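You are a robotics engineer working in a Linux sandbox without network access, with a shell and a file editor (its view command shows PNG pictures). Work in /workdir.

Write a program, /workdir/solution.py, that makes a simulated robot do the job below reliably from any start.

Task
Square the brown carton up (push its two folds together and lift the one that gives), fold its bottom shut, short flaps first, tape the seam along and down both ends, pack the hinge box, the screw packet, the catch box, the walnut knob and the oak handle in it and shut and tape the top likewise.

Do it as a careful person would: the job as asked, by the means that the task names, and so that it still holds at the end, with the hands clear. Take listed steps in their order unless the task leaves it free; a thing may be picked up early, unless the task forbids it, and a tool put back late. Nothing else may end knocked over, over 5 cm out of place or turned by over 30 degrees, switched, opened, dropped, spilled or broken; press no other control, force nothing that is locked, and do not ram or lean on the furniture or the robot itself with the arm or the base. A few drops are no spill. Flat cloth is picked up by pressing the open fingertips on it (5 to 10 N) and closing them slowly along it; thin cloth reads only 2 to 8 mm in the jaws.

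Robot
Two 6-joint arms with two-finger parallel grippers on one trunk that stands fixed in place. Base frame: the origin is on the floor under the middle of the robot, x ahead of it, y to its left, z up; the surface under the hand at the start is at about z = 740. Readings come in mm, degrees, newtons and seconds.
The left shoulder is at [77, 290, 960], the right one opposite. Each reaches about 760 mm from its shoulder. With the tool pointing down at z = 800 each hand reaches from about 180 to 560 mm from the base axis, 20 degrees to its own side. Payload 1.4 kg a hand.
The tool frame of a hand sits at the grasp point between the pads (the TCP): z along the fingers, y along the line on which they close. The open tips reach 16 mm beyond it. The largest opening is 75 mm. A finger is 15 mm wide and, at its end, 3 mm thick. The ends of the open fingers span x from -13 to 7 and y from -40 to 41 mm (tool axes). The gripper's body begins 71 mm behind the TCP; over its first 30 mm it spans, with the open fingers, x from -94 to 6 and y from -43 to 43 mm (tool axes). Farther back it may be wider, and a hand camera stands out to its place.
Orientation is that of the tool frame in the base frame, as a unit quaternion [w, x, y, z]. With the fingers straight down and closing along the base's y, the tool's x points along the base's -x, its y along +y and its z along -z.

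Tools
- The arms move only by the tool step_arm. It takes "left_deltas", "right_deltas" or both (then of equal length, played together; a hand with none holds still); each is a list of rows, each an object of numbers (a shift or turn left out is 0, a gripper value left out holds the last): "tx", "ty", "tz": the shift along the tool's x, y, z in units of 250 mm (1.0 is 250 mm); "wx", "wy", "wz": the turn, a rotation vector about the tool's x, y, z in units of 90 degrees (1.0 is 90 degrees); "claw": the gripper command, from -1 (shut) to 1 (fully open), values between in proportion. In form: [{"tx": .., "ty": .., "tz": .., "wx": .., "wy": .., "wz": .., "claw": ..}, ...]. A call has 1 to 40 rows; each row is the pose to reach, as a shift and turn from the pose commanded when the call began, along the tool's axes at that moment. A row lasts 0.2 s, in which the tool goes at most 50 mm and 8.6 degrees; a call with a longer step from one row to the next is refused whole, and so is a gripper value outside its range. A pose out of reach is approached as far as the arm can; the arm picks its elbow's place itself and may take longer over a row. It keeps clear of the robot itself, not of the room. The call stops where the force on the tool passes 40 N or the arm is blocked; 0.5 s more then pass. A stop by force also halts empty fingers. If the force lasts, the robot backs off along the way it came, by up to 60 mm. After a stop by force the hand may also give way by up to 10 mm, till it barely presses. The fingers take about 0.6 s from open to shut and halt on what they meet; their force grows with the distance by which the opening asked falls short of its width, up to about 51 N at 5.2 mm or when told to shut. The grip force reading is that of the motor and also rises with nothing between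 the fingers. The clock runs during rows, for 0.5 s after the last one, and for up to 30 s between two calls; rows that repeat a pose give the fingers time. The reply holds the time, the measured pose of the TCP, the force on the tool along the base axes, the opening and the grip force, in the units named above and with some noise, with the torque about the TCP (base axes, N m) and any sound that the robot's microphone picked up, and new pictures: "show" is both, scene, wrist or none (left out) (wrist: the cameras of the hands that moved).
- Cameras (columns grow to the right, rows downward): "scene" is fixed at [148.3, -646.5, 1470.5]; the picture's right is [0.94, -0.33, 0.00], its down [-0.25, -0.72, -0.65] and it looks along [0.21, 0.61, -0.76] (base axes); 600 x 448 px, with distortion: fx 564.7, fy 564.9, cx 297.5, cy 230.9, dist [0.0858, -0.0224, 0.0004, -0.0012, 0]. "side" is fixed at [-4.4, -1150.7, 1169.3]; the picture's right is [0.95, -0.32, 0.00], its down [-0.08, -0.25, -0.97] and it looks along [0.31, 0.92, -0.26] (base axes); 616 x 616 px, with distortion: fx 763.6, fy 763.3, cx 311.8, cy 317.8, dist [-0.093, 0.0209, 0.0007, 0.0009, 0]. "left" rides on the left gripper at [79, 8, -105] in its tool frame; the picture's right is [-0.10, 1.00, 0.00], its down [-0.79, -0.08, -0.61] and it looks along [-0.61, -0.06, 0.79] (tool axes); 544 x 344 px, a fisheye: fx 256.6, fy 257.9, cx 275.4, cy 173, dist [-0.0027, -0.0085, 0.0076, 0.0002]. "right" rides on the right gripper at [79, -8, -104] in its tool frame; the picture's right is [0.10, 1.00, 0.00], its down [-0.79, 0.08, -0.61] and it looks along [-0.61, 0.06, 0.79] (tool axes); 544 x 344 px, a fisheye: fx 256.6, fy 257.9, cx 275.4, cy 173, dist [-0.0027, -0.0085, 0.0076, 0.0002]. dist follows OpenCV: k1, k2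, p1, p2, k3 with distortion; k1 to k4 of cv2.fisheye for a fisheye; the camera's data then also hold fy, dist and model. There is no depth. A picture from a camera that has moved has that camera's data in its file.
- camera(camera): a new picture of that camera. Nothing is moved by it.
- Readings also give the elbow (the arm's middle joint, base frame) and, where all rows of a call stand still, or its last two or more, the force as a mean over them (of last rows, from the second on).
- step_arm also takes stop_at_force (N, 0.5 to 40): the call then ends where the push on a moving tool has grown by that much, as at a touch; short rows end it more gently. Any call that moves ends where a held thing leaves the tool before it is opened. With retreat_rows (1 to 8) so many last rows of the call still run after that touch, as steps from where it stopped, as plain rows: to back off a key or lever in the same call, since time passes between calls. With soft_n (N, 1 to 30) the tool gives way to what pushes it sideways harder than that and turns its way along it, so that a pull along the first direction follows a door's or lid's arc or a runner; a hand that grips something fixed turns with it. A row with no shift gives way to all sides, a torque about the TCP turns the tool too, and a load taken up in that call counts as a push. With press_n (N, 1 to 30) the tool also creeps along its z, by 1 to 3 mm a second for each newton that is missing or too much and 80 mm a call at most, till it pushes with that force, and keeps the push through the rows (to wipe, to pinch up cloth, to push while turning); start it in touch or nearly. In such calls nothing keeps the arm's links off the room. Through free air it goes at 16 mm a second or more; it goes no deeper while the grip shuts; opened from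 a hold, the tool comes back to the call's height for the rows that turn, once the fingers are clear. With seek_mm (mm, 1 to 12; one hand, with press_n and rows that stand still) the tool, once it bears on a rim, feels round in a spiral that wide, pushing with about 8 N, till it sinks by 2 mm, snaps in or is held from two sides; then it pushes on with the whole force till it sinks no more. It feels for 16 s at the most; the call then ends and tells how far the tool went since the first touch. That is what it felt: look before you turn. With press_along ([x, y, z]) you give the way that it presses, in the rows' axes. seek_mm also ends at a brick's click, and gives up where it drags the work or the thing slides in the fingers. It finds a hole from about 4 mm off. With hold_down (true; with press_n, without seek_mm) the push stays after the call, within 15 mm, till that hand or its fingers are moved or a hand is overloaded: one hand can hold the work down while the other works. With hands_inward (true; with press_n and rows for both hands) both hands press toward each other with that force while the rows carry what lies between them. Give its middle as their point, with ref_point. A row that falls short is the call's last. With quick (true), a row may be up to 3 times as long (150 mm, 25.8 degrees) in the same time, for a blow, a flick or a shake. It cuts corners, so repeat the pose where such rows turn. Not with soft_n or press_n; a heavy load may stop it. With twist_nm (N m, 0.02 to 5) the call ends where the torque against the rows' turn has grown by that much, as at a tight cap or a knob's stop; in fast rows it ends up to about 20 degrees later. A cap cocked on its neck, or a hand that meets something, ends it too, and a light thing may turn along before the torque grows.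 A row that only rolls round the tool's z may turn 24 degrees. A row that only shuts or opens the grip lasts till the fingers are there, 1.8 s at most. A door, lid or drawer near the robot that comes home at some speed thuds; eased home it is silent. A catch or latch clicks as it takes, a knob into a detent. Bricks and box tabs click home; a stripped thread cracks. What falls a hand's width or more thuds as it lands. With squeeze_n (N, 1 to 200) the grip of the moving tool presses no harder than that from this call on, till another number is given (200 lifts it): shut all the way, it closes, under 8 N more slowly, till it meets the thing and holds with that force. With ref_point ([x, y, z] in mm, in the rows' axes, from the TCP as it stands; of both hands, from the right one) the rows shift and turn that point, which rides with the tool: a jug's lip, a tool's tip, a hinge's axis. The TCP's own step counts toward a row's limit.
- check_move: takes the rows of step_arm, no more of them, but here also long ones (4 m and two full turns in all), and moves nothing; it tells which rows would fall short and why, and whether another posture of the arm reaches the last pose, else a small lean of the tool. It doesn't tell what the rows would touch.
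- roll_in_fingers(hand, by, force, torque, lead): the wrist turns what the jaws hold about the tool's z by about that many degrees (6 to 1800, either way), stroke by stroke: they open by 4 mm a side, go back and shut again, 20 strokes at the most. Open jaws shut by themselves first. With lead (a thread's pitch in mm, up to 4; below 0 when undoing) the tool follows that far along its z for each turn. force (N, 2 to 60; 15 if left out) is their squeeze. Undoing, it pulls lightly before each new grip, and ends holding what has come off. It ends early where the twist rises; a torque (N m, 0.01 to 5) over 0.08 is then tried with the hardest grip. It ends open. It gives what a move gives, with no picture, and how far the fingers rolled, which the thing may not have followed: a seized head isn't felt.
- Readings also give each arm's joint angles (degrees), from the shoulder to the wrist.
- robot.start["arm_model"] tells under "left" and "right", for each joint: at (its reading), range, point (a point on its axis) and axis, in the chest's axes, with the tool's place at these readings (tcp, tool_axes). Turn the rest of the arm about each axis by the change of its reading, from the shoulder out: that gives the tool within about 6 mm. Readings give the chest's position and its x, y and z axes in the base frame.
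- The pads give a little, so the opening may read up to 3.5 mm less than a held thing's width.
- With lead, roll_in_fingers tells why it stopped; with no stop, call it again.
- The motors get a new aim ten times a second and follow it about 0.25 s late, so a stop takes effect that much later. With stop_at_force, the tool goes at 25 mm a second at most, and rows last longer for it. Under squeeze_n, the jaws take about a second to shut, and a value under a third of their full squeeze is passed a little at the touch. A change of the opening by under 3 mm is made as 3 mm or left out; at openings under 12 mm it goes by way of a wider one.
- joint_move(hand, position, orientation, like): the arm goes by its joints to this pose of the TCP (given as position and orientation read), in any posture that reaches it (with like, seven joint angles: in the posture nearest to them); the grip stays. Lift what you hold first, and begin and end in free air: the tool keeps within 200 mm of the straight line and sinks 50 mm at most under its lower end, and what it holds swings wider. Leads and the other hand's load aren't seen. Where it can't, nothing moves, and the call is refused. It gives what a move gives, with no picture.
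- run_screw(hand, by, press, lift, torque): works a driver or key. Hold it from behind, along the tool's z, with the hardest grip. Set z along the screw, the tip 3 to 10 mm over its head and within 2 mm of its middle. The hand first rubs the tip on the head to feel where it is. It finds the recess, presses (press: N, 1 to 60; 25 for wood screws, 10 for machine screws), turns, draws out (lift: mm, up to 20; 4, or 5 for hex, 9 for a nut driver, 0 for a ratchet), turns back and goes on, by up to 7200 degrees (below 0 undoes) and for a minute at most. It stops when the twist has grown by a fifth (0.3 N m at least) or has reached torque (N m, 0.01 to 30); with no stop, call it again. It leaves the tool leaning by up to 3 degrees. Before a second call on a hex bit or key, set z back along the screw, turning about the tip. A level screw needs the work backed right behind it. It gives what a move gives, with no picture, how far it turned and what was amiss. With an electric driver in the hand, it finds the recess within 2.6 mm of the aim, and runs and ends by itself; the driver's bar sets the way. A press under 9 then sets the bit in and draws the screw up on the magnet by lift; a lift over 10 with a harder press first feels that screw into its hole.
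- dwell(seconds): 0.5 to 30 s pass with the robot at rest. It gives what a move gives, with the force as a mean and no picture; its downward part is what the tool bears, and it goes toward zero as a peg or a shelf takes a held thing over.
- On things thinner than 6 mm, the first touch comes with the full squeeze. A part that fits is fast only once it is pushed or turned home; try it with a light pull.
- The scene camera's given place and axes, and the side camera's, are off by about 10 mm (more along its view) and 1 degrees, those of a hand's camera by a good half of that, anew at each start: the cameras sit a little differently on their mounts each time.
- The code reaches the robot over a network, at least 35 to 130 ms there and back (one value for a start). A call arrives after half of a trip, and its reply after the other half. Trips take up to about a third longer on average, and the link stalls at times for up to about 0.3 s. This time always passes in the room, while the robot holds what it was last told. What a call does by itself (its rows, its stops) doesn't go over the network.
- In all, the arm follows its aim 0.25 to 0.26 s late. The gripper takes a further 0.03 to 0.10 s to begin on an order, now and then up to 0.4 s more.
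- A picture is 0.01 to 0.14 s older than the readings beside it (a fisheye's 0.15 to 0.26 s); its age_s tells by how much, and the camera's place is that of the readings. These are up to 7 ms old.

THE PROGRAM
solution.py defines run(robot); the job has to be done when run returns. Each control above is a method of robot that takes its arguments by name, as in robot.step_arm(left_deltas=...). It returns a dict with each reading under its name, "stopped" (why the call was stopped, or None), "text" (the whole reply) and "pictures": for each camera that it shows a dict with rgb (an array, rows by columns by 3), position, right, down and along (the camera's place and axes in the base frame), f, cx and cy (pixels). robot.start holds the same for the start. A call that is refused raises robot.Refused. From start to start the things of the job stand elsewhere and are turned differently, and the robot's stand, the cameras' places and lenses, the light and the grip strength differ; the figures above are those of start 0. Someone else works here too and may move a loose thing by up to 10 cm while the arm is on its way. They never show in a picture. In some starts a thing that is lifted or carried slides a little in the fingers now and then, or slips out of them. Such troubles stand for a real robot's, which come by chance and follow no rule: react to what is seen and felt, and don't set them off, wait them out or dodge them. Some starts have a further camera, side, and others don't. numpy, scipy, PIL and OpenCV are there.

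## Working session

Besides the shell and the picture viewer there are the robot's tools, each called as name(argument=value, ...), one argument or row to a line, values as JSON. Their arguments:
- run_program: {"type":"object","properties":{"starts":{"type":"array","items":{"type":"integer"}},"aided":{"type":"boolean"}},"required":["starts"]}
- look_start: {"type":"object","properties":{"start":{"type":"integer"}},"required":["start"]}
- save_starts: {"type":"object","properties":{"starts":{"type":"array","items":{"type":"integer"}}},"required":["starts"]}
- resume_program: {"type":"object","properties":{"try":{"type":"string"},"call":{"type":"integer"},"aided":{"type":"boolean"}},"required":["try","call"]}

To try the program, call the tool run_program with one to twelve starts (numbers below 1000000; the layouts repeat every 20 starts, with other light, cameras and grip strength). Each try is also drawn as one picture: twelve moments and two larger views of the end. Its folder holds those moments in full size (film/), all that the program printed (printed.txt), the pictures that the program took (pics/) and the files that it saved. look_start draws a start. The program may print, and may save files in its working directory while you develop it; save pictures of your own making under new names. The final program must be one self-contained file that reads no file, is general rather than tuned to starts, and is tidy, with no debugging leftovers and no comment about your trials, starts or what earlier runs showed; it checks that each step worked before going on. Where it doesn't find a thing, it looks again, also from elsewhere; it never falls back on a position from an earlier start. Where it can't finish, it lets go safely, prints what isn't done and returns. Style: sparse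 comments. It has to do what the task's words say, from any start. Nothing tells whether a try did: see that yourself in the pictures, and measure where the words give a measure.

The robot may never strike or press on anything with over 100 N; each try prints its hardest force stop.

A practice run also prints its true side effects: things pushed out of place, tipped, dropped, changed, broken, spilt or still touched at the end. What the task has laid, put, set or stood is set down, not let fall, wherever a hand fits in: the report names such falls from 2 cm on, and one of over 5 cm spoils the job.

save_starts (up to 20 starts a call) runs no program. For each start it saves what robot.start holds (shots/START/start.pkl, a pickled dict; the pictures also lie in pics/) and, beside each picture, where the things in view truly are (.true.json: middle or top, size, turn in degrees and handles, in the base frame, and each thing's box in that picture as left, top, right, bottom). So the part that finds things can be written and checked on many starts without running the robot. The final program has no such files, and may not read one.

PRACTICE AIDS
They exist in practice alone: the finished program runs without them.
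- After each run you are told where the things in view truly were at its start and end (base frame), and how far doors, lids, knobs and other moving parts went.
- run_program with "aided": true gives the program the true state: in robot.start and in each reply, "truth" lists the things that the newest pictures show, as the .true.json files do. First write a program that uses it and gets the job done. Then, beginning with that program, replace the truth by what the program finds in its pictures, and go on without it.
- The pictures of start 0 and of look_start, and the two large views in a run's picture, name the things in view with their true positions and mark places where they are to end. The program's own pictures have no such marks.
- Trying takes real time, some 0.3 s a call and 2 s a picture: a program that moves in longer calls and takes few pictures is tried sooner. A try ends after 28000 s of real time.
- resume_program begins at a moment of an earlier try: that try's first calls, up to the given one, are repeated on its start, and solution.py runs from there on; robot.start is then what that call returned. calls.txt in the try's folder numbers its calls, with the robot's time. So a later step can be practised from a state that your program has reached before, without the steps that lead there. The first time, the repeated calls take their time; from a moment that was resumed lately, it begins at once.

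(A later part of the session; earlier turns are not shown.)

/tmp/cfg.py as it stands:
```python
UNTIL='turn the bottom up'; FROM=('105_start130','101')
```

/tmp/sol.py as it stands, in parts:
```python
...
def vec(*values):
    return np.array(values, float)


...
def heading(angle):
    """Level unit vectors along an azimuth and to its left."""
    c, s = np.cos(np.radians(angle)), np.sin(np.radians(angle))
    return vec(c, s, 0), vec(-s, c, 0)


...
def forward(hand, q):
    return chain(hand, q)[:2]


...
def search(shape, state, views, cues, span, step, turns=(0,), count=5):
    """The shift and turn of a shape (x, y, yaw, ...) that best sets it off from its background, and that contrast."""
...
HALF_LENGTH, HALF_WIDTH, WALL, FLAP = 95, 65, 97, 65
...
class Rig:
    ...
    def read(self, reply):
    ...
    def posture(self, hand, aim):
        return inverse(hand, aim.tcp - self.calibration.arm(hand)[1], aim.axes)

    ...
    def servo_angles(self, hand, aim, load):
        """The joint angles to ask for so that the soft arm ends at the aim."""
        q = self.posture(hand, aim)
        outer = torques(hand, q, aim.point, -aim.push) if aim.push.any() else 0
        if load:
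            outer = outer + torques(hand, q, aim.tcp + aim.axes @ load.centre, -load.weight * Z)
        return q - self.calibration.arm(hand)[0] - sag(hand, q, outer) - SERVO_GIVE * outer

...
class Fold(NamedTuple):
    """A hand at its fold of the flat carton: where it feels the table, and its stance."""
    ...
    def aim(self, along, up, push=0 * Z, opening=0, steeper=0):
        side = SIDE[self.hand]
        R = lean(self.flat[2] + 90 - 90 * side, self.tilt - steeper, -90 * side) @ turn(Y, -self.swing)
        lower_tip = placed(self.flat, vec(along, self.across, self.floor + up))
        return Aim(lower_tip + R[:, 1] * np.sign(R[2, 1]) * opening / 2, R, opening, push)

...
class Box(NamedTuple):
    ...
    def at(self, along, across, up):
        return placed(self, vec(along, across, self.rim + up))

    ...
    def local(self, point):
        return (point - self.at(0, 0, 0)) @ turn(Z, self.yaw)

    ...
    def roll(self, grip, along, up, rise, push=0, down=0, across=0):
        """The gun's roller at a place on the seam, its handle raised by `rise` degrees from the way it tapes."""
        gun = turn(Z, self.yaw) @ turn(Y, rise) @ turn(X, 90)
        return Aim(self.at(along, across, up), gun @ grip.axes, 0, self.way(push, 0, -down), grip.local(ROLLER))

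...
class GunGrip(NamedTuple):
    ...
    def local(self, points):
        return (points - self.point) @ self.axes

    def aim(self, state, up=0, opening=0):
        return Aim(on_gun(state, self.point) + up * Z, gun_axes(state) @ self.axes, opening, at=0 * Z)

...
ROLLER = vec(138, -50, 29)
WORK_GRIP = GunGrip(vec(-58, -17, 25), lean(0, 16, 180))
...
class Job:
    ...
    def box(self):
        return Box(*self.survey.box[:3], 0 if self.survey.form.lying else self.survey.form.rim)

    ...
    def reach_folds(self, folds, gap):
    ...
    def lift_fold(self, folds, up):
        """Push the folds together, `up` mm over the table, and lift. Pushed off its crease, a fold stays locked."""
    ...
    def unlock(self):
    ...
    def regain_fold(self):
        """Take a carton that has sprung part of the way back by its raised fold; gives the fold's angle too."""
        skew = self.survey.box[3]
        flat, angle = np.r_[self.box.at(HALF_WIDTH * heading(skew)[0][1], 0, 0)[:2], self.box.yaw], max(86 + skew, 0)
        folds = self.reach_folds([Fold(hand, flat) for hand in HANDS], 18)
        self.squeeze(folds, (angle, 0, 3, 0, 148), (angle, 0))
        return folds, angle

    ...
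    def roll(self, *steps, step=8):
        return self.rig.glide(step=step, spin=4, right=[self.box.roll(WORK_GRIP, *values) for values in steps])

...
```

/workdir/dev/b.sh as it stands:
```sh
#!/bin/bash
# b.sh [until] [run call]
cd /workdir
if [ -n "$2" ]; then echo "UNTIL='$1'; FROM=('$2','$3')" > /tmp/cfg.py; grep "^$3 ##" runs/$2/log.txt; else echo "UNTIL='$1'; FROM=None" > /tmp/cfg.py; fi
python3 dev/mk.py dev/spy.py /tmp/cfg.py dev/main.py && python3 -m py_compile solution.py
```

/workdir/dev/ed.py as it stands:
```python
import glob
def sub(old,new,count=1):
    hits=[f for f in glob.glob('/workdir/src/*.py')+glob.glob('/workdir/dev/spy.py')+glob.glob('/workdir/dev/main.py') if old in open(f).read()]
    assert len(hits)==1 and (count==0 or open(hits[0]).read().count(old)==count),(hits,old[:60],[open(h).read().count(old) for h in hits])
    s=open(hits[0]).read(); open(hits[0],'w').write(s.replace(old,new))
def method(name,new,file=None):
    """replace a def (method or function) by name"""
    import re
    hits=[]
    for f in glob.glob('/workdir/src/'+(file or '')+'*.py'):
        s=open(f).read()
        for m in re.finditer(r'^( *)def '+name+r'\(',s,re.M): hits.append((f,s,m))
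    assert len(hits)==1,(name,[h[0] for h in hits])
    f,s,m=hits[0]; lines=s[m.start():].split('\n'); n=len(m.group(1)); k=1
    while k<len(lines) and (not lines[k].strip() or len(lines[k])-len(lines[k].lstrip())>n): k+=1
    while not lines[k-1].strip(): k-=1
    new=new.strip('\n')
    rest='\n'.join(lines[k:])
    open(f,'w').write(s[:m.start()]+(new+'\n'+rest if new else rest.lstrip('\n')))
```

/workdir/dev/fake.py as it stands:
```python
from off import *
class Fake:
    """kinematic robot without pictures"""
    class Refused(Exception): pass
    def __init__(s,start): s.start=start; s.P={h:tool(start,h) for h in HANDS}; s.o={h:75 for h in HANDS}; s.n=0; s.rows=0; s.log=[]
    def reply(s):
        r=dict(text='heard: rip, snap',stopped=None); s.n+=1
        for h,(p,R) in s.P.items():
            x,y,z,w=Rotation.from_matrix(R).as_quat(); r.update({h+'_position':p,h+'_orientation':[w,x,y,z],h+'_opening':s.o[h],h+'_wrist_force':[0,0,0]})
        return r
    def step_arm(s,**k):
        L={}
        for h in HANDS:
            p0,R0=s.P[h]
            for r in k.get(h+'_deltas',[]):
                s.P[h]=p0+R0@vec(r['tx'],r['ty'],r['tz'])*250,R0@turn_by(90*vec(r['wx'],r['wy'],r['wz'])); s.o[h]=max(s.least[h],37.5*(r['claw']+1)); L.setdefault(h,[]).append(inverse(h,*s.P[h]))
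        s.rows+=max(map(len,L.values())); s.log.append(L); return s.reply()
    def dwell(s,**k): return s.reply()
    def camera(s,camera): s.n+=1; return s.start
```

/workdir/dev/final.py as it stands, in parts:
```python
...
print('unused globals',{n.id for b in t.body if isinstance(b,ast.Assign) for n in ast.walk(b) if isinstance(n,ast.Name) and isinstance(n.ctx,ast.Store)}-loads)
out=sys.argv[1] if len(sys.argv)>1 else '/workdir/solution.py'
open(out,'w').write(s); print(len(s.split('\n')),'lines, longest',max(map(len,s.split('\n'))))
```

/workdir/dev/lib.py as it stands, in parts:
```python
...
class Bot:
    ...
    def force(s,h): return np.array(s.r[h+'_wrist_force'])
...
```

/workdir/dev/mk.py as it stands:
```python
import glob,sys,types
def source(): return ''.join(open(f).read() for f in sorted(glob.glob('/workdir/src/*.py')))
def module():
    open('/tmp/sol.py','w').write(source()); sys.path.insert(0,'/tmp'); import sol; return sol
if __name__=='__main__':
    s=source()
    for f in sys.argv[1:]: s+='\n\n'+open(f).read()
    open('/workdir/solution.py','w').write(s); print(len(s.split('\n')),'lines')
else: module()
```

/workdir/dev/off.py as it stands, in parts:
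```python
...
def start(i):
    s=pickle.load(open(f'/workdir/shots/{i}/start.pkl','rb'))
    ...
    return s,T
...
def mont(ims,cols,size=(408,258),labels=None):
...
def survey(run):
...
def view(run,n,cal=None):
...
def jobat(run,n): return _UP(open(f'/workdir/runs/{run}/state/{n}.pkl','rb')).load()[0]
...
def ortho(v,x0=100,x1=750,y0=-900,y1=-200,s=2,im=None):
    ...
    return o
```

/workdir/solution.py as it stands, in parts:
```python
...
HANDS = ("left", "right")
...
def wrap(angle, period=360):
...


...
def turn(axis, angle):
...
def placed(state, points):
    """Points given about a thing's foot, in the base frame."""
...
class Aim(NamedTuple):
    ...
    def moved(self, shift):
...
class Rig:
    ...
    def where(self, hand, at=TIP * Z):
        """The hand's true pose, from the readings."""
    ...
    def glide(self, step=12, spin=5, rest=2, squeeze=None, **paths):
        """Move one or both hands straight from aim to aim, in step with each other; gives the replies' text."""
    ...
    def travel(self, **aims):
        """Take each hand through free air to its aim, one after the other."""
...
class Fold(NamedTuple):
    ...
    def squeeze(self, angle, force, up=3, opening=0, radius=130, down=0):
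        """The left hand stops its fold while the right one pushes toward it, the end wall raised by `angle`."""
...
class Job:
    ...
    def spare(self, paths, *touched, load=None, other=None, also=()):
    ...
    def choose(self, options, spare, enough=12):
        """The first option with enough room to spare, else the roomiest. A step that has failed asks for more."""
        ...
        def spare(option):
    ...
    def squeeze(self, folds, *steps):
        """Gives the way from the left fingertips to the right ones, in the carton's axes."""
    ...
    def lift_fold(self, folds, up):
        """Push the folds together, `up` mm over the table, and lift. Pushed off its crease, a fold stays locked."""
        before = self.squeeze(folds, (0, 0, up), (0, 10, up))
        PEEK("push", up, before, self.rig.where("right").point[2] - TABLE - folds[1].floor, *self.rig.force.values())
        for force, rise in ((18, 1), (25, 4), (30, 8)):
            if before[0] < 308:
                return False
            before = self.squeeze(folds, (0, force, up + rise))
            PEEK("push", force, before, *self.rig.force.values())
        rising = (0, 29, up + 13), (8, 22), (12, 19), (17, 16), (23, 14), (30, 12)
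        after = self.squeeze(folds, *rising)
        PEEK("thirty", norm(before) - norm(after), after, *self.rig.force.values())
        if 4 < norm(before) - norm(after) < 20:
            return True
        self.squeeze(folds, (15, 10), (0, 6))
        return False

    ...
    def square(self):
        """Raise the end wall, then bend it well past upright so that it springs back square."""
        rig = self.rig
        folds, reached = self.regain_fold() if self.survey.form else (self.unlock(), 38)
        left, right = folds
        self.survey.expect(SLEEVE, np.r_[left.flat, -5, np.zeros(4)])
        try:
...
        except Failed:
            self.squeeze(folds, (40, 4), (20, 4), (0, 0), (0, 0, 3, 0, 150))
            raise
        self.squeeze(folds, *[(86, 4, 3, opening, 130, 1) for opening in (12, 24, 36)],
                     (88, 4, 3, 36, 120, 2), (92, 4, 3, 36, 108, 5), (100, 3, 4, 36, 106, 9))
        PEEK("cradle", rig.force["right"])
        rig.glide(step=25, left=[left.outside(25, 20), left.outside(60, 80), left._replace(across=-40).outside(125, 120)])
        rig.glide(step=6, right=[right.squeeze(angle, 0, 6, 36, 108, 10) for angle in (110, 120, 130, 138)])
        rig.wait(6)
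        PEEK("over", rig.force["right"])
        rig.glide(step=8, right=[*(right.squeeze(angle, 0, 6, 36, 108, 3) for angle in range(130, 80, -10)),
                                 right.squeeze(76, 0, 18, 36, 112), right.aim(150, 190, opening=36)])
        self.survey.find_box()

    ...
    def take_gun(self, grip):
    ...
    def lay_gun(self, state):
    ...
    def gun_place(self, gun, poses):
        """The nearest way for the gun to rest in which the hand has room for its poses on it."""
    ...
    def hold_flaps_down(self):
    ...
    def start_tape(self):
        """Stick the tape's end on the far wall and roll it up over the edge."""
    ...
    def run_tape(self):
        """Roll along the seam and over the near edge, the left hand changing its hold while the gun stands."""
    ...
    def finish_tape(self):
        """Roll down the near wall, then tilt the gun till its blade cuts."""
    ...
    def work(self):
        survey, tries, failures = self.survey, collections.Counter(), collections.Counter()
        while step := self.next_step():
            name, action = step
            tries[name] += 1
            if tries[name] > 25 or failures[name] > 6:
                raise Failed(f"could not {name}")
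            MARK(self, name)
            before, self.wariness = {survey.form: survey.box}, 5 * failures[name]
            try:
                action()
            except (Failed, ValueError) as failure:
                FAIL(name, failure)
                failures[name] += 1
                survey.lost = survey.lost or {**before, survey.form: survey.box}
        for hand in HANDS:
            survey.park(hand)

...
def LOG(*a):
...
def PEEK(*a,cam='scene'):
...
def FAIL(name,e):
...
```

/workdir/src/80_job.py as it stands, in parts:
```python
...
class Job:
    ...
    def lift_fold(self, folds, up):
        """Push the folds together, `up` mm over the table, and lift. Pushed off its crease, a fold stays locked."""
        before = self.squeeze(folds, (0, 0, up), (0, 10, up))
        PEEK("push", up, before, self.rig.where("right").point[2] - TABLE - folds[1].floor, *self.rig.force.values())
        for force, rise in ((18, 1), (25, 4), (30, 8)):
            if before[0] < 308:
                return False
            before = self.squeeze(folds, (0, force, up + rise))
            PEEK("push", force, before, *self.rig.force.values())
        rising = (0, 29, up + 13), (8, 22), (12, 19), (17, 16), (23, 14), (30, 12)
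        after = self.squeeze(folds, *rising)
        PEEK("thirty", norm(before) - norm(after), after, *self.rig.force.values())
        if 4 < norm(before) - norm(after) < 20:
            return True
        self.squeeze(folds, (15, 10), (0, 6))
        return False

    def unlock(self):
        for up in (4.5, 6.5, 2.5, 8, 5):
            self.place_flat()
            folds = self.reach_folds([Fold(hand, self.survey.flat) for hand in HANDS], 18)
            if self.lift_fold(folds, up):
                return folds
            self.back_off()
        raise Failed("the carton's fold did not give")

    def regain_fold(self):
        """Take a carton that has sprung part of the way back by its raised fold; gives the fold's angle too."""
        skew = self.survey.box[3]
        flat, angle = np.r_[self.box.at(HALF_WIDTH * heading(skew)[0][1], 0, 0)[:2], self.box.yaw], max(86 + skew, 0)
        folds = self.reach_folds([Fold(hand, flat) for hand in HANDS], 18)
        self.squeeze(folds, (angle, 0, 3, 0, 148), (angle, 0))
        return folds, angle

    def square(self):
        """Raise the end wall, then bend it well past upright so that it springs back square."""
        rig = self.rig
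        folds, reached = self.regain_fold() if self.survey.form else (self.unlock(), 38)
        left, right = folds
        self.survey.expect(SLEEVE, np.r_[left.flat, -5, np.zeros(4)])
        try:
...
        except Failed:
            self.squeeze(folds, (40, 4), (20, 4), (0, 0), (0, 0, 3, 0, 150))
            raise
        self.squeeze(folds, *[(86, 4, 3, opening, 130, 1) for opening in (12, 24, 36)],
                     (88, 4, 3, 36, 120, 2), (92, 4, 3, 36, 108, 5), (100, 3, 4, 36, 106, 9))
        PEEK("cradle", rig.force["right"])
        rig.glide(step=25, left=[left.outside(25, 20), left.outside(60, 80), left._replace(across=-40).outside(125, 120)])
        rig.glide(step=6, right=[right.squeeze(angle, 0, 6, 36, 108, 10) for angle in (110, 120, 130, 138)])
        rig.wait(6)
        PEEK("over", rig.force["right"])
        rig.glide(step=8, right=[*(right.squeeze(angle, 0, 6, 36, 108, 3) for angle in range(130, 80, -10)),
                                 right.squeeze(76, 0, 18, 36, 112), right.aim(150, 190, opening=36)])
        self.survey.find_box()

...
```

View /workdir/v/m.png

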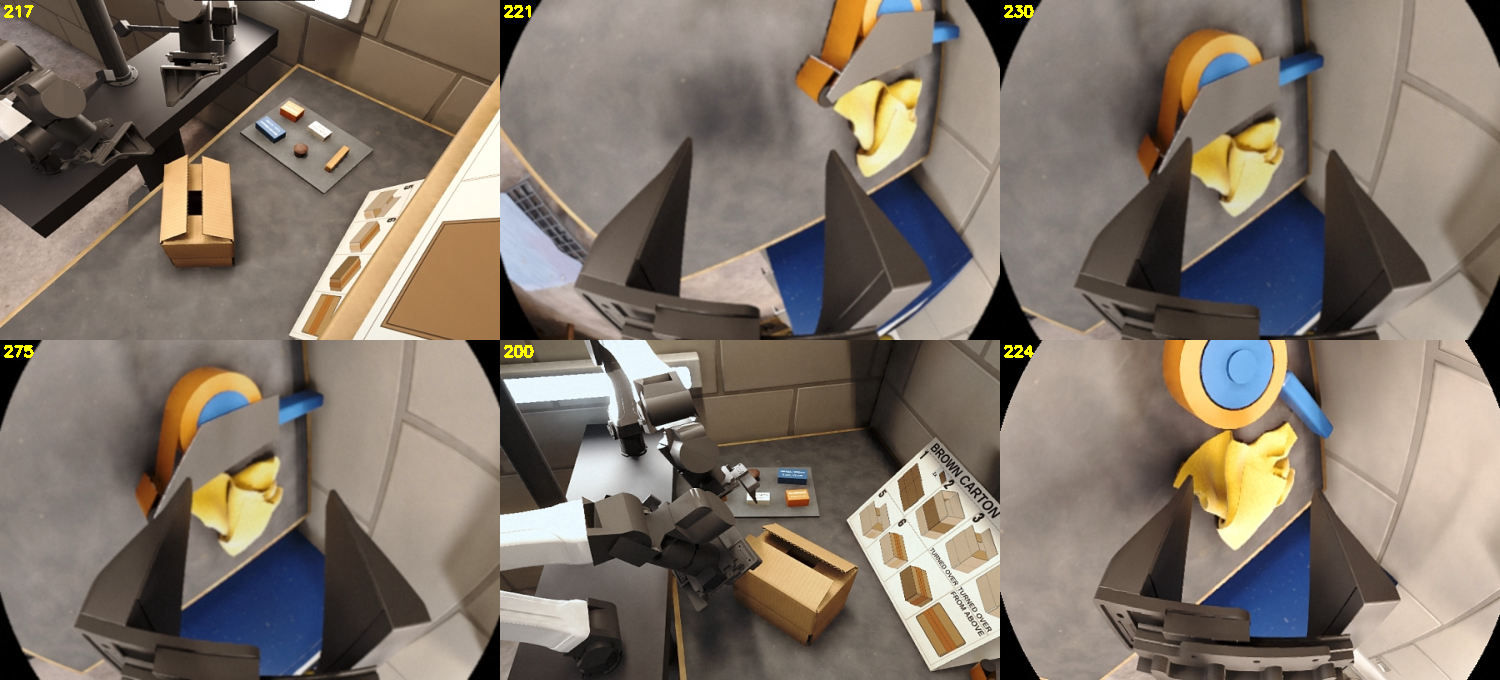

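```bash
cd /workdir && cat > /tmp/t.py <<'EOF'
from off import *
known=('brown carton','hinge','screw p','catch','walnut','oak h','fittings')
for i in range(20):
    s,T=start(i)
    print(i,*[f"{k}{[int(x) for x in (t.get('centre') or t.get('top'))[:2]]}{'' if 'gun' in k or 'duster' in k else [int(x) for x in t.get('size',[])]}" for k,t in T.items() if not k.startswith(known)])
run='105_start136'; J=jobat(run,175); R=J.rig; g=J.survey.gun
a=R.posture('right',WORK_GRIP.aim(g,90)); b=R.posture('right',J.box.roll(WORK_GRIP,150,-20,90,across=-30)); print(g,J.box,a,b)
for t in np.linspace(0,1,7):
    p,M=forward('right',a+t*(b-a)); print(p,p+M@WORK_GRIP.local(ROLLER))
EOF
dev/py /tmp/t.py; cat dev/dry.py | cut -c1-220
```

```text
0
1
2
3
4
5
6
7 carton leaflet[551, -449][420, 193, 265]
8
9
10
11
12
13
14
15
16
17
18
19
[ 374.3 -551.6  376.8    0. ] Box(x=np.float64(402.08159012936113), y=np.float64(-150.18578398583514), yaw=np.float64(-42.377430930929826), rim=162) [-62.4  25.8 106.7  44.5  15.7 101.3] [-17.7   7.   99.9  17.6  60.9 -31. ]
[ 311.2 -593.7  855.2] [ 508.4 -568.8  859.2]
[ 368.  -555.7  892.4] [ 523.7 -435.5  921. ]
[ 411.1 -510.2  928.2] [ 483.6 -326.   946.3]
[ 443.8 -462.   961.9] [ 425.  -266.   934.5]
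[ 470.4 -412.6  995.7] [ 390.7 -256.8  901.5]
[ 492.5 -360.2 1033.3] [ 409.2 -274.5  874.4]
[ 507.3 -301.8 1078.2] [ 480.2 -282.5  882.2]
import sys; sys.path.insert(0,'/workdir/dev')
from fake import *
old=pickle.load(open('/workdir/dev/first.pkl','rb'))
GUN={0:(329,-476,-7),1:(438,-567,22),2:(519,-542,-1),3:(406,-487,-2),4:(340,-502,-18),5:(525,-449,9),6:(471,-483,24),7:(69,-518,-21),8:(443,-552,20),9:(443,-380,16),10:(459,-599,1),11:(516,-573,-15),12:(450,-476,18),15:(
out=[]
def L(*a):
    if a[0] in('flat goal',): out.append(' '.join(f'{x:.0f}' if isinstance(x,float) else str(tuple(x)[:3]) if isinstance(x,Box) else str(x.round()) if isinstance(x,np.ndarray) else str(x)[:5] if isinstance(x,str) else st
import traceback
def FAIL(n,e): out.append(f'FAILED {n} {e} {[(f.name,f.lineno) for f in traceback.extract_tb(e.__traceback__)][1:4]}'); raise Failed('x')
sol.FAIL=FAIL; sol.MARK=lambda *a:None; Survey.tape_seen=lambda s,b:(True,True)
sol.LOG=L; sol.TAPE=sol.ITEMS=sol.PEEK=lambda *a:None
Rig.settle=lambda s,force=3,**a:(s.glide(**a),a)[1]
Rig.look=lambda s,n,l=None: View(n,l,s.joints,dict(s.opening),s.calibration) if l else None
g0=Rig.grip
def grip(s,h,o,sq=None):
    s.robot.least[h]=0 if o else 22 if sq!=15 else s.robot.job.unpacked[0].size[1]; return g0(s,h,o,sq)
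Rig.grip=grip
def find_box(s,form=None,guess=None):
    if form: s.expect(form,guess)
    s.all_views(placed(s.box,90*Z)); s.expect(s.form,s.box,4)
Survey.find_box=find_box; Survey.find_flat=lambda s:s.flat; Survey.find_gun=lambda s:s.gun
Survey.confirm_fitting=lambda s,f,st:st; Survey.confirm_carton=Survey.match_fitting=lambda *a:True
sol.match_gun=lambda v,n,*a:(n,1,1)
l0=Job.lift_fold; Job.lift_fold=lambda *a:l0(*a) or True
h0=Job.hold_flaps_down
def hfd(s):
    try: h0(s)
    except Failed as e:
        if 'lie flat' not in str(e): raise
Job.hold_flaps_down=hfd
Job.roller=lambda s:s.box.local(s.rig.last['right'].point)-(9,0,0)
def find_again(s,f):
    a=s.rig.last['left']; out.append('askew '+f.name); s.fittings[f]=np.r_[a.backed(-45).point[:2],azimuth(a.axes[:,1])-90,8]; return f
Survey.find_again=find_again
def mkjob(i):
    r=Fake(start(i)[0]); J=r.job=Job(r); r.least=dict.fromkeys(HANDS,0); S=J.survey; S.flat,_,_,J.rig.calibration.values,T=old[i]; S.map_room([J.rig.look(n,r.start['pictures'][n]) for n in('scene','right','left')]); J.ri
    S.gun=vec(*GUN.get(i%20,(430,-520,5)),0); J.rig.room['gun']=gun_solids(S.gun)
    for F in FITTINGS: st=S.fittings[F]=vec(*T[F.name]['centre'][:2],T[F.name]['yaw'],8); J.rig.room[F.name]=[bounds(st,F.shape(st))]
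    J.rig.room['board']=[solid(s,-62,62,-62,62,0,8) for s in S.fittings.values()]
    return J,r
if __name__=='__main__':
  for i in map(int,sys.argv[1:]):
    t=time.time(); J,r=mkjob(i); out.clear()
    try:
        n=''; J.work()
    except Failed as e:
        import traceback; out.append(f'FAILED {n} {e} {[(f.name,f.lineno) for f in traceback.extract_tb(e.__traceback__)][1:4]}')
    print(i,round(time.time()-t),'s',r.n,r.rows,'|',' | '.join(out).replace('. ',' ').replace('.]',']').replace('  ',' '))
```

```bash
cd /workdir && cat > /tmp/t.py <<'EOF'
from off import *
ims=[];L=[]
for run in sorted(glob.glob('/workdir/runs/10[05]_*'),key=lambda r:r[-3:]):
    run=run.split('/')[-1]; log=open(f'/workdir/runs/{run}/log.txt').read()
    n=int(re.search(r'^(\d+) gun ',log,re.M)[1]); v=view(run,n)
    ims.append(ortho(v,0,900,-1000,-100,3)); L.append(run[-3:])
mont(ims,7,(215,215),L)
EOF
dev/py /tmp/t.py
```

```text
(no output)
```

View /workdir/v/m.png

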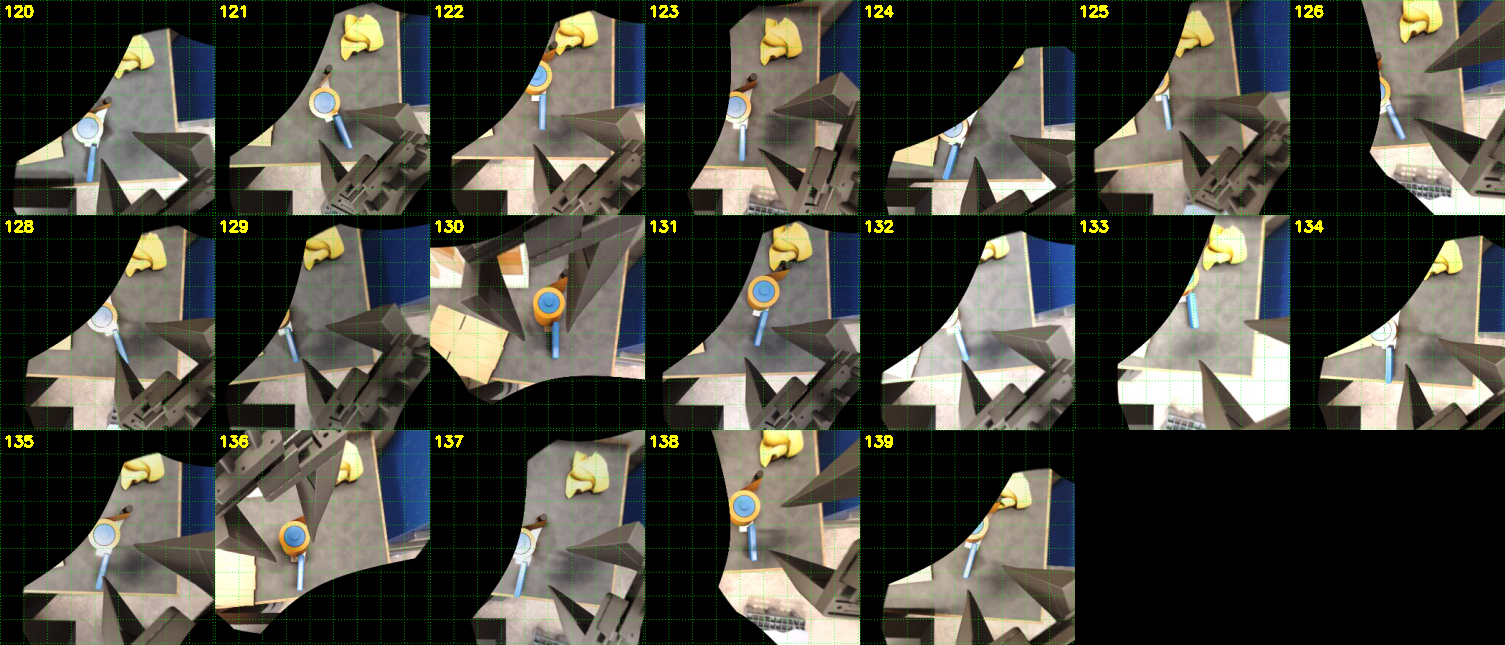

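```bash
cd /workdir && cat > /tmp/e.py <<'EOF'
from ed import *
method('tape','''    def low_way(self, gun):
        """Level poses just over the table, from where the gun lies to where it can be stood up by the box."""
        def way(spot):
            goal = (*spot[::-1], gun[2] + wrap(self.box.yaw + 195 - gun[2]), 0)
            return [WORK_GRIP.aim(state, 30) for state in np.linspace(gun, goal, 9)]

        spots = itertools.product(range(-400, -621, -20), (400, 370))
        spot, room = self.choose(spots, lambda spot: self.spare({"right": way(spot)[1:]}, "gun", load=WORK_GRIP.load), 25)
        LOG("low way", spot, room)
        return way(spot) if room > 5 else way(spot)[:1]

    def tape(self):
        rig = self.rig
        self.take_gun(WORK_GRIP)
        rig.glide(right=self.low_way(self.survey.gun))
        self.hold_flaps_down()
        self.start_tape()
        self.run_tape()
        self.finish_tape()
        place = self.gun_place(self.gun_home, taking_poses)
        way = self.low_way(place)
        rig.travel(right=way[-1].moved(20 * Z))
        rig.glide(right=way[::-1])
        self.lay_gun(place)
''')
EOF
dev/py /tmp/e.py; sed -i "s/if a\[0\] in('flat goal',)/if a[0] in('low way',)/" dev/dry.py; (PYTHONUNBUFFERED=1 timeout 560 dev/py dev/dry.py 0 1 2 3 4 5 6 8 9 10 11 12 13 14 15 16 17 18 19 2>&1 | tail -20 | cut -c1-150)
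dev/b.sh "turn the bottom up" 105_start130 101; python3 - <<'EOF'
s=open('/workdir/solution.py').read()
s=s.replace('''            self.squeeze(folds, *[(angle, 510 / (angle + 13)) for angle in np.linspace(reached, 86, 9)])
''','''            for angle in np.linspace(reached, 86, 9):
                self.squeeze(folds, (angle, 510 / (angle + 13))); PEEK(round(angle),*[(rig.where(h).point-placed(left.flat,0*Z))@turn(Z,left.flat[2]) for h in HANDS],*[f@turn(Z,left.flat[2]) for f in rig.force.values()])
            raise StopIteration
''')
open('/workdir/solution.py','w').write(s)
EOF
```

```text
0 9 s 285 3411 | low w (-400, 370) 9 | low w (-400, 370) 9 | low w (-400, 370) 10 | low w (-400, 370) 10
1 8 s 257 3287 | low w (-420, 370) 1 | low w (-420, 370) 1 | low w (-400, 370) 5 | low w (-400, 370) 5
2 8 s 289 3489 | low w (-420, 370) -6 | low w (-420, 370) -6 | low w (-400, 370) -2 | low w (-400, 370) -2
3 9 s 287 3499 | low w (-440, 370) 0 | low w (-440, 370) 0 | low w (-400, 370) 10 | low w (-400, 370) 10
4 9 s 284 3548 | low w (-400, 370) 6 | low w (-400, 370) 6 | low w (-400, 370) 10 | low w (-400, 370) 10
5 8 s 289 3500 | low w (-440, 370) -18 | low w (-440, 370) -18 | low w (-400, 370) -4 | low w (-400, 370) -4
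6 8 s 276 3285 | low w (-440, 370) -10 | low w (-440, 370) -10 | low w (-400, 370) 7 | low w (-400, 370) 7
8 9 s 271 3453 | low w (-420, 370) 2 | low w (-420, 370) 2 | askew oak handle | low w (-400, 370) 6 | low w (-400, 370) 6
9 9 s 299 3438 | low w (-420, 370) -2 | low w (-460, 370) -7 | low w (-400, 370) 10 | low w (-400, 370) 10
10 8 s 281 3413 | low w (-400, 370) -2 | low w (-400, 370) -2 | low w (-400, 370) -6 | low w (-400, 370) -6
11 8 s 286 3300 | low w (-400, 370) -5 | low w (-400, 370) -5 | low w (-400, 370) -5 | low w (-400, 370) -5
12 8 s 281 3415 | low w (-440, 370) -7 | low w (-440, 370) -7 | low w (-400, 370) 7 | low w (-400, 370) 7
13 9 s 288 3478 | low w (-400, 370) -10 | low w (-400, 370) -10 | low w (-400, 370) -16 | low w (-400, 370) -16
14 9 s 297 3621 | low w (-400, 370) 10 | low w (-420, 370) 6 | low w (-400, 370) 10 | low w (-400, 370) 10
15 9 s 287 3507 | low w (-420, 370) 4 | low w (-420, 370) 4 | low w (-400, 370) 7 | low w (-400, 370) 7
16 9 s 298 3589 | low w (-400, 370) 8 | low w (-440, 370) -0 | low w (-400, 370) 10 | low w (-400, 370) 10
17 10 s 294 3639 | low w (-420, 370) 6 | low w (-420, 370) 6 | askew hinge box | low w (-400, 370) 10 | low w (-400, 370) 10
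18 8 s 287 3458 | low w (-400, 370) -15 | low w (-400, 370) -15 | low w (-400, 370) -10 | low w (-400, 370) -10
19 8 s 290 3479 | low w (-420, 370) 1 | low w (-420, 370) 1 | low w (-400, 370) 4 | low w (-400, 370) 4
101 ## square the carton 365
2312 lines
```

resume_program(
  try="105_start130",
  call=101,
  aided=true,
)

```text
start 130: the program ran to its end; ended at 253 s after 30 calls; force stops 0; side effects: fit carton right is still touched; fit carton back is still touched; fit carton left is still touched; picture: runs/107_start130/film.png
truly, at the start (base frame, mm): brown carton middle [390.0, -185.0, 742.0], turned -111.0 degrees; hinge box middle [609.0, 149.0, 761.0], turned -39.0 degrees; brown carton inside top [350.0, -169.0, 808.0], turned -111.0 degrees; screw packet middle [562.0, 67.0, 763.0], turned -28.0 degrees; catch box middle [476.0, 125.0, 759.0], turned -35.0 degrees; walnut knob middle [517.0, 210.0, 765.0], turned -123.0 degrees; oak handle middle [420.0, 216.0, 760.0], turned -117.0 degrees; brown carton left bottom flap middle [329.0, -128.0, 748.0], turned to 0.0 degrees (shut 90.0, open 0.0); brown carton front bottom flap middle [314.0, -155.0, 742.0], turned to 0.0 degrees (shut 90.0, open 0.0); brown carton left wall middle [401.0, -157.0, 748.0], turned to 2.0 degrees (shut 90.0, open 0.0); brown carton back bottom flap middle [266.0, -276.0, 750.0], turned to 0.0 degrees (shut 90.0, open 0.0); brown carton left top flap middle [473.0, -185.0, 748.0], turned to 0.0 degrees (shut 90.0, open 0.0); brown carton back wall middle [342.0, -306.0, 750.0], turned to 178.0 degrees (shut 90.0, open 0.0); brown carton front top flap middle [465.0, -214.0, 742.0], turned to 0.0 degrees (shut 90.0, open 0.0); brown carton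 right bottom flap middle [259.0, -305.0, 744.0], turned to -0.0 degrees (shut 90.0, open 0.0); brown carton right wall middle [331.0, -334.0, 744.0], turned to 2.0 degrees (shut 90.0, open 0.0)
truly, at the end (base frame, mm): brown carton middle [400.0, -187.0, 788.0], turned -105.0 degrees; hinge box middle [609.0, 149.0, 761.0], turned -39.0 degrees; brown carton inside top [367.0, -145.0, 846.0], turned -105.0 degrees; screw packet middle [562.0, 67.0, 763.0], turned -28.0 degrees; catch box middle [476.0, 125.0, 759.0], turned -35.0 degrees; walnut knob middle [517.0, 210.0, 765.0], turned -123.0 degrees; oak handle middle [420.0, 216.0, 760.0], turned -117.0 degrees; brown carton right wall middle [370.0, -294.0, 894.0], turned to 36.9 degrees (shut 90.0, open 0.0); brown carton left wall middle [415.0, -130.0, 804.0], turned to 36.9 degrees (shut 90.0, open 0.0); brown carton back wall middle [385.0, -237.0, 910.0], turned to 143.1 degrees (shut 90.0, open 0.0); brown carton right bottom flap middle [295.0, -274.0, 893.0], turned to -0.0 degrees (shut 90.0, open 0.0); brown carton right top flap middle [445.0, -314.0, 895.0], turned to 0.1 degrees (shut 90.0, open 0.0); brown carton left top flap middle [490.0, -150.0, 805.0], turned to 0.0 degrees (shut 90.0, open 0.0); brown carton left bottom flap middle [340.0, -110.0, 803.0], turned to 0.0 degrees (shut 90.0, open 0.0); brown carton back bottom flap middle [307.0, -216.0, 909.0], turned to 0.0 degrees (shut 90.0, open 0.0); brown carton back top flap middle [464.0, -258.0, 911.0], turned to 0.0 degrees (shut 90.0, open 0.0)
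truly, parts that move: brown carton left bottom flap turns from 90 (shut) to 0 (open) degrees: 0 at the start, 0 to 0 on the way, 0 at the end; brown carton front bottom flap turns from 90 (shut) to 0 (open) degrees: 0 at the start, 0 to 0.4 on the way, 0.4 at the end; brown carton left wall turns from 90 (shut) to 0 (open) degrees: 2 at the start, 2 to 37.3 on the way, 36.9 at the end; brown carton back bottom flap turns from 90 (shut) to 0 (open) degrees: 0 at the start, 0 to 0 on the way, 0 at the end; brown carton left top flap turns from 90 (shut) to 0 (open) degrees: 0 at the start, 0 to 0 on the way, 0 at the end; brown carton back wall turns from 90 (shut) to 0 (open) degrees: 178 at the start, 142.7 to 178 on the way, 143.1 at the end; brown carton front top flap turns from 90 (shut) to 0 (open) degrees: 0 at the start, 0 to 0.1 on the way, 0.1 at the end; brown carton right bottom flap turns from 90 (shut) to 0 (open) degrees: -0 at the start, -0 to -0 on the way, -0 at the end
```

```bash
cd /workdir && cut -c1-200 runs/107_start130/log.txt | head -20
```

```text
101 ## square the carton 1
108 still there 0.87 0.78
111 floor -0.17 1.57 [-2.6  3.3  5.1] [-0.4 -2.   6.5] 0.00 0.00
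115 6 [-57.6  -5.8  10.7] [173.4  -6.5  62.5] [-2.2  1.7 -2.2] [ 2.7 -0.3  1.2] | C[384, -221, 763] y-107 t8 bb0 lb0 rb-0 bt0 lt-0 rt-0 lw37 rw37 
117 16 [-65.8  -2.9   9.7] [184.7  -4.3  66.8] [0.4 2.8 0.2] [-0.4  0.6 -0.9] | C[386, -219, 764] y-107 t13 bb0 lb0 rb-0 bt0 lt0 rt-0 lw28 rw28 
119 26 [-73.2  -3.8   5.2] [187.3  -2.6  78.3] [ 0.9  2.3 -1.3] [ 1.8  1.3 -0.6] | C[389, -210, 763] y-107 t13 bb0 lb0 rb-0 bt0 lt0 rt-0 lw28 rw28 
121 36 [-77.5  -1.4   4.3] [182.1  -1.9  92. ] [-0.2 -1.  -0.2] [1.  1.5 0. ] | C[391, -205, 766] y-107 t15 bb0 lb0 rb-0 bt0 lt0 rt-0 lw28 rw28 
123 46 [-81.3  -1.8   1.4] [172.1  -1.1 105.2] [-0.9 -1.5 -0.6] [ 0.3  1.1 -2.4] | C[393, -199, 770] y-107 t18 bb0 lb0 rb-0 bt0 lt0 rt-0 lw28 rw28 
125 56 [-84.3  -1.3   0.9] [157.5  -0.7 116.9] [ 0.2  2.8 -0.2] [0.8 1.3 0.1] | C[395, -194, 776] y-107 t21 bb0 lb0 rb-0 bt0 lt0 rt-0 lw28 rw28 
127 66 [-85.3  -1.1   0.6] [140.3  -0.6 126.2] [0.8 2.5 0.3] [ 0.9 -0.2 -1.1] | C[397, -191, 783] y-106 t26 bb0 lb0 rb-0 bt0 lt0 rt-0 lw28 rw28 
129 76 [-86.8  -1.1   0.6] [120.9   0.1 132.1] [-0.1 -0.3  0.3] [ 1.7  1.8 -0.3] | C[400, -188, 789] y-105 t30 bb0 lb0 rb-0 bt0 lt0 rt0 lw28 rw28 
131 86 [-88.1  -0.6   0.2] [105.   -1.  133.4] [-1.  -1.6  1.8] [5.2 0.9 2.5] | C[400, -187, 788] y-105 t29 bb0 lb0 rb-0 bt0 lt0 rt0 lw37 rw37 
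```

```bash
cd /workdir && cat > /tmp/e.py <<'EOF'
from ed import *
method('regain_fold','''    def regain_fold(self):
        """Set the open jaws astride a fold that has sprung part of the way back; gives the steps that raise it."""
        skew = self.survey.box[3]
        flat, start = np.r_[self.box.at(HALF_WIDTH * heading(skew)[0][1], 0, 0)[:2], self.box.yaw], max(90 + skew, 4)
        folds = self.reach_folds([Fold(hand, flat) for hand in HANDS], 18)
        self.squeeze(folds, (start, 0, -8, 36, 148), (start, 0, -8, 36))
        return folds, [(angle, 3 + min(410 / angle, 14), -8, 36) for angle in np.linspace(start, 86, 9)]
''')
sub('''            if self.lift_fold(folds, up):
                return folds
''','''            if self.lift_fold(folds, up):
                return folds, [*((angle, 410 / angle) for angle in (40, 50, 60, 70, 80, 86)),
                               *((86, 4, 3, opening, 130, 1) for opening in (12, 24, 36))]
''')
sub('''    def unlock(self):
''','''    def unlock(self):
        """Get the flat carton's fold to give; gives the steps that raise it farther."""
''')
sub('''        folds, reached = self.regain_fold() if self.survey.form else (self.unlock(), 38)
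''','''        folds, rising = self.regain_fold() if self.survey.form else self.unlock()
''')
sub('''*[(angle, 510 / (angle + 13)) for angle in np.linspace(reached, 86, 9)])''','''*rising)''')
sub('''*[(86, 4, 3, opening, 130, 1) for opening in (12, 24, 36)],
                     (88,''','''(88,''')
EOF
dev/py /tmp/e.py; dev/b.sh "turn the bottom up" 105_start130 101; cat > /tmp/t.py <<'EOF'
from off import *
run='105_start136'; J=jobat(run,175); R=J.rig
for yaw in (60,90,120,150):
  for x,y in ((430,-480),(370,-480),(370,-420),(320,-480)):
    a=WORK_GRIP.aim(vec(x,y,yaw,0),30); print(yaw,x,y,R.servo_angles('right',a,WORK_GRIP.load),round(J.spare({'right':[a]},'gun',load=WORK_GRIP.load)))
EOF
dev/py /tmp/t.py
```

```text
101 ## square the carton 365
2313 lines
60 430 -480 [-47.6  49.1  80.   53.2  19.8  73.9] 43
60 370 -480 [-53.8  42.1  93.4  49.1  19.   67.4] 43
60 370 -420 [-48.1  33.7 108.7  40.3  19.7  73.3] 43
60 320 -480 [-60.   37.7 101.8  47.2  18.   61.1] 43
90 430 -480 [-42.1  68.5  42.4  78.7  15.5  48.8] 11
90 370 -480 [-47.1  55.5  68.2  67.3  14.3  43.8] 33
90 370 -420 [-41.5  46.1  86.2  57.4  15.6  49.5] -1
90 320 -480 [-52.   48.5  81.8  61.9  13.   39. ] 43
120 430 -480 [-34.9  79.8  -6.7  92.4   9.2  27.2] -65
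120 370 -480 [-38.8  66.7  46.4  81.6   8.   22.5] 5
120 370 -420 [-32.9  55.9  67.7  70.4   9.8  28.2] 27
120 320 -480 [-42.8  55.5  68.6  71.2   6.8  18.6] 26
150 430 -480 [-26.9  80.  -18.6  92.7   2.    5.1] -89
150 370 -480 [-30.   69.7  40.6  85.6   0.9   2. ] -3
150 370 -420 [-23.7  60.1  59.5  76.2   3.1   8.1] 16
150 320 -480 [-33.2  56.   67.7  72.3  -0.2  -1. ] 23
```

resume_program(
  try="105_start130",
  call=101,
)

```text
start 130: the program ran to its end; ended at 498 s after 185 calls; force stops 1, the hardest at 55 N; side effects: none; picture: runs/108_start130/film.png
truly, at the start (base frame, mm): brown carton middle [390.0, -185.0, 742.0], turned -111.0 degrees; hinge box middle [609.0, 149.0, 761.0], turned -39.0 degrees; brown carton inside top [350.0, -169.0, 808.0], turned -111.0 degrees; screw packet middle [562.0, 67.0, 763.0], turned -28.0 degrees; catch box middle [476.0, 125.0, 759.0], turned -35.0 degrees; walnut knob middle [517.0, 210.0, 765.0], turned -123.0 degrees; oak handle middle [420.0, 216.0, 760.0], turned -117.0 degrees; brown carton left bottom flap middle [329.0, -128.0, 748.0], turned to 0.0 degrees (shut 90.0, open 0.0); brown carton front bottom flap middle [314.0, -155.0, 742.0], turned to 0.0 degrees (shut 90.0, open 0.0); brown carton left wall middle [401.0, -157.0, 748.0], turned to 2.0 degrees (shut 90.0, open 0.0); brown carton back bottom flap middle [266.0, -276.0, 750.0], turned to 0.0 degrees (shut 90.0, open 0.0); brown carton left top flap middle [473.0, -185.0, 748.0], turned to 0.0 degrees (shut 90.0, open 0.0); brown carton back wall middle [342.0, -306.0, 750.0], turned to 178.0 degrees (shut 90.0, open 0.0); brown carton front top flap middle [465.0, -214.0, 742.0], turned to 0.0 degrees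 (shut 90.0, open 0.0); brown carton right bottom flap middle [259.0, -305.0, 744.0], turned to -0.0 degrees (shut 90.0, open 0.0); brown carton right wall middle [331.0, -334.0, 744.0], turned to 2.0 degrees (shut 90.0, open 0.0)
truly, at the end (base frame, mm): brown carton middle [407.0, -128.0, 742.0], turned -95.0 degrees; hinge box middle [609.0, 149.0, 761.0], turned -39.0 degrees; brown carton inside top [365.0, -125.0, 808.0], turned -95.0 degrees; screw packet middle [562.0, 66.0, 763.0], turned -27.0 degrees; catch box middle [476.0, 125.0, 759.0], turned -35.0 degrees; walnut knob middle [517.0, 210.0, 765.0], turned -123.0 degrees; oak handle middle [420.0, 216.0, 760.0], turned -117.0 degrees; brown carton left wall middle [410.0, -96.0, 762.0], turned to 14.7 degrees (shut 90.0, open 0.0); brown carton back wall middle [396.0, -254.0, 779.0], turned to 165.3 degrees (shut 90.0, open 0.0); brown carton left top flap middle [487.0, -102.0, 762.0], turned to -0.7 degrees (shut 90.0, open 0.0); brown carton right wall middle [393.0, -286.0, 758.0], turned to 14.7 degrees (shut 90.0, open 0.0); brown carton back top flap middle [477.0, -261.0, 779.0], turned to -0.1 degrees (shut 90.0, open 0.0); brown carton left bottom flap middle [332.0, -89.0, 762.0], turned to 0.0 degrees (shut 90.0, open 0.0); brown carton back bottom flap middle [315.0, -247.0, 779.0], turned to 0.1 degrees (shut 90.0, open 0.0); brown carton right top flap middle [470.0, -293.0, 759.0], turned to 0.5 degrees (shut 90.0, open 0.0); brown carton right bottom flap middle [316.0, -279.0, 758.0], turned to 0.1 degrees (shut 90.0, open 0.0)
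truly, parts that move: brown carton left bottom flap turns from 90 (shut) to 0 (open) degrees: 0 at the start, 0 to 0 on the way, 0 at the end; brown carton front bottom flap turns from 90 (shut) to 0 (open) degrees: 0 at the start, 0 to 0.4 on the way, 0.3 at the end; brown carton left wall turns from 90 (shut) to 0 (open) degrees: 2 at the start, 2 to 44 on the way, 14.7 at the end; brown carton back bottom flap turns from 90 (shut) to 0 (open) degrees: 0 at the start, 0 to 0.1 on the way, 0.1 at the end; brown carton left top flap turns from 90 (shut) to 0 (open) degrees: 0 at the start, -1.4 to 0 on the way, -0.7 at the end; brown carton back wall turns from 90 (shut) to 0 (open) degrees: 178 at the start, 136 to 178 on the way, 165.3 at the end; brown carton front top flap turns from 90 (shut) to 0 (open) degrees: 0 at the start, 0 to 1.2 on the way, 1 at the end; brown carton right bottom flap turns from 90 (shut) to 0 (open) degrees: -0 at the start, -0 to 0.2 on the way, 0.1 at the end
FAILED 116 square the carton a move ended early: stopped in row 39 (right hand): the forc
FAILED 174 square the carton the flat carton was not found
FAILED 190 find the carton again the flat carton was not found
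FAILED 206 find the carton again the flat carton was not found
FAILED 222 find the carton again the flat carton was not found
FAILED 238 find the carton again the flat carton was not found
FAILED 254 find the carton again the flat carton was not found
FAILED 270 find the carton again the flat carton was not found
FAILED 286 find the carton again the flat carton was not found
FAILED 286 END could not find the carton again
```

```bash
cd /workdir && cut -c1-330 runs/108_start130/log.txt | head -14; sed -n '/def find_flat/,/def tape_seen/p;/def find_box/,/def find_gun/p' src/60_survey.py; cat > dev/trace.py <<'EOF'
s=open('/workdir/solution.py').read()
s=s.replace('''            self.squeeze(folds, *rising)
''','''            for st in rising:
                self.squeeze(folds, st); PEEK(round(st[0]),*[(rig.where(h).point-placed(left.flat,0*Z))@turn(Z,left.flat[2]) for h in HANDS],*[f@turn(Z,left.flat[2]) for f in rig.force.values()])
''').replace("FAIL(name, failure)","FAIL(name, failure); raise StopIteration")
open('/workdir/solution.py','w').write(s)
EOF
python3 dev/trace.py
```

```text
101 ## square the carton 0
108 still there 0.87 0.75
111 floor 0.05 1.43 [-1.   2.7  5.1] [ 0.7 -1.8  6.5] 0.00 0.00
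114   > stopped in row 39 (right hand): the force on the tool passed its limit at 55 N (the readings are from after the stop); the commanded pose is now the measured one
116 FAILED square the carton a move ended early: stopped in row 39 (right hand): the force on the tool passed its limit at 55 N (the readings are from after the stop); the commanded pose is now the measured one [('square', 1658), ('squeeze', 1612), ('glide', 734), ('play', 747)]
116 failed [[3.0, -1.1, 1.7], [-0.06, -0.01, -0.01], [-1.6, 5.7, 13.3], [3.16, -1.84, 0.75]]
116 ## find the carton again 78
119   > stopped in row 6 (right hand): the held thing left the tool; the commanded pose is now the measured one
131 identify (162, True, array([ 379., -221., -186.,   -5.,  -15.,   -2.,    2.,    1.]), 0.55) (162, True, array([ 404., -184.,  -96.,  -81.,    6.,    7.,    1.,   -3.]), 0.96) (162, True, array([ 404., -183.,  -96.,  -81.,    6.,    8.,    2.,   -3.]), 0.96) (162, True, array([ 393., -220., -186.,  -38.,   -5.,   -1.,   14., 
136 flat [ 412.9 -120.8  -95.4] 0.88 
136 ## square the carton 143
141 flat [ 412.8 -119.6  -95.3] 0.90 
141 room to square 9.35
148 still there 0.90 0.84
    def find_flat(self, views=None):
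        for count in (1, 2):
            views = views or self.all_views(placed(self.flat, 65 * X), count)
            cues = self.card_cues(views)
            state = search(flat_shape, self.flat, views, cues, 130, 10, range(-40, 41, 4), 8)[0]
            state, agreement = refine(flat_shape, state, (20, 20, 10), views, cues)
            LOG("flat", state, agreement, TRUE())
            if agreement > 0.65:
                self.flat, self.form = state, None
                self.rig.room["carton"] = [bounds(state, self.carton)]
                return state
            views = None
        raise Failed("the flat carton was not found")

    def expect(self, form, state, margin=25):
        self.form, self.box = form, np.array(state, float)
        self.rig.room["carton"] = [bounds(self.box, self.carton, margin)]

    def match_box(self, form, guess, views, turns=32, span=130):
        """A flap taken to be folded is raised again where card is seen in its place."""
        cues = self.card_cues(views)

        def fitted(state, reaches):
            return fit(form.shape, state, np.r_[20, 20, 10, 8, np.where(state[4:] < 80, 12, 0.1)], views, cues, reaches, 16)

        state = search(form.shape, guess, views, cues, span, 10, range(-turns, turns + 1, 4), 6)[0]
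        state = fitted(state, (16, 14, 12, 9, 6, 4))[0]
        for angle, flap in itertools.product((0, 25, 50), range(4, 8)):
            if state[flap] > angle + 20 and (flap % 2 == 0 or min(state[4::2]) < 33):
                raised = np.where(np.arange(8) == flap, angle, state)
                values = np.concatenate([cue[silhouette(view.lens, view.pose, form.shape(raised)) > around(view, form.shape(state))]
                                         for view, cue in zip(views, cues)])
                if (values > 0.5).sum() > 2 * (values < 0.5).sum() + 60:
                    state = raised
        return fitted(state, (9, 6, 4, 3, 3))

    def identify(self):
        """Which of the ways in question the carton rests in, after a mishap. None stands for flat."""
        guesses = [(form, guess) for form, guess in self.lost.items() if form]
        if SLEEVE in self.lost and INVERTED not in self.lost:
            guesses += [(SLEEVE, np.r_[self.lost[SLEEVE][:3], skew, np.zeros(4)]) for skew in range(-75, 0, 17)]
        views = guesses and self.all_views(placed(np.mean([guess for _, guess in guesses], axis=0), 90 * Z), 2)
        matches = [(None, None, 0.55)]
        for span in (130, 280):
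            matches += [(form, *self.match_box(form, guess, views, 88, span)) for form, guess in guesses]
            form, state, agreement = max(matches, key=lambda match: match[2])
            if agreement > 0.7:
                break
        LOG("identify", *[(*form, state.round(), round(float(agreement), 2)) for form, state, agreement in matches[1:]], BOX(), TRUE())
        if form and state[3] > -81:
            self.expect(form, state, 4)
        elif form or None in self.lost:
            self.find_flat()
        else:
            raise Failed("the carton was not found")
        self.lost = None

    def confirm_carton(self):
        """With the hands about to touch it: is it still where it was seen?"""
        shape, state = (self.form.shape, self.box) if self.form else (flat_shape, self.flat)
        views = [self.rig.look(name) for name in (*HANDS, "scene")]
        cues = self.card_cues(views)
        here, anywhere = (search(shape, state, views, cues, span, 10, range(-turns, turns + 1, 6))[1]
                          for span, turns in ((10, 6), (110, 30)))
        LOG("still there", here, anywhere)
        if anywhere > max(here + 0.2, 0.35):
            raise Failed("the carton has been moved")

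    def tape_seen(self, box):
    def find_box(self, form=None, guess=None):
        """Look at the squared carton from above with all cameras."""
        if form:
            self.expect(form, guess)
        views = []
        for count in (1, 2):
            views += self.all_views(placed(self.box, 90 * Z), count)
            state, agreement = self.match_box(self.form, self.box, views)
            LOG("box", state, agreement, BOX(), TRUE())
            if agreement > 0.68 - 0.07 * count:
                self.expect(self.form, state, 4)
                return
        raise Failed("the carton does not rest as it should")

    def find_gun(self):
```

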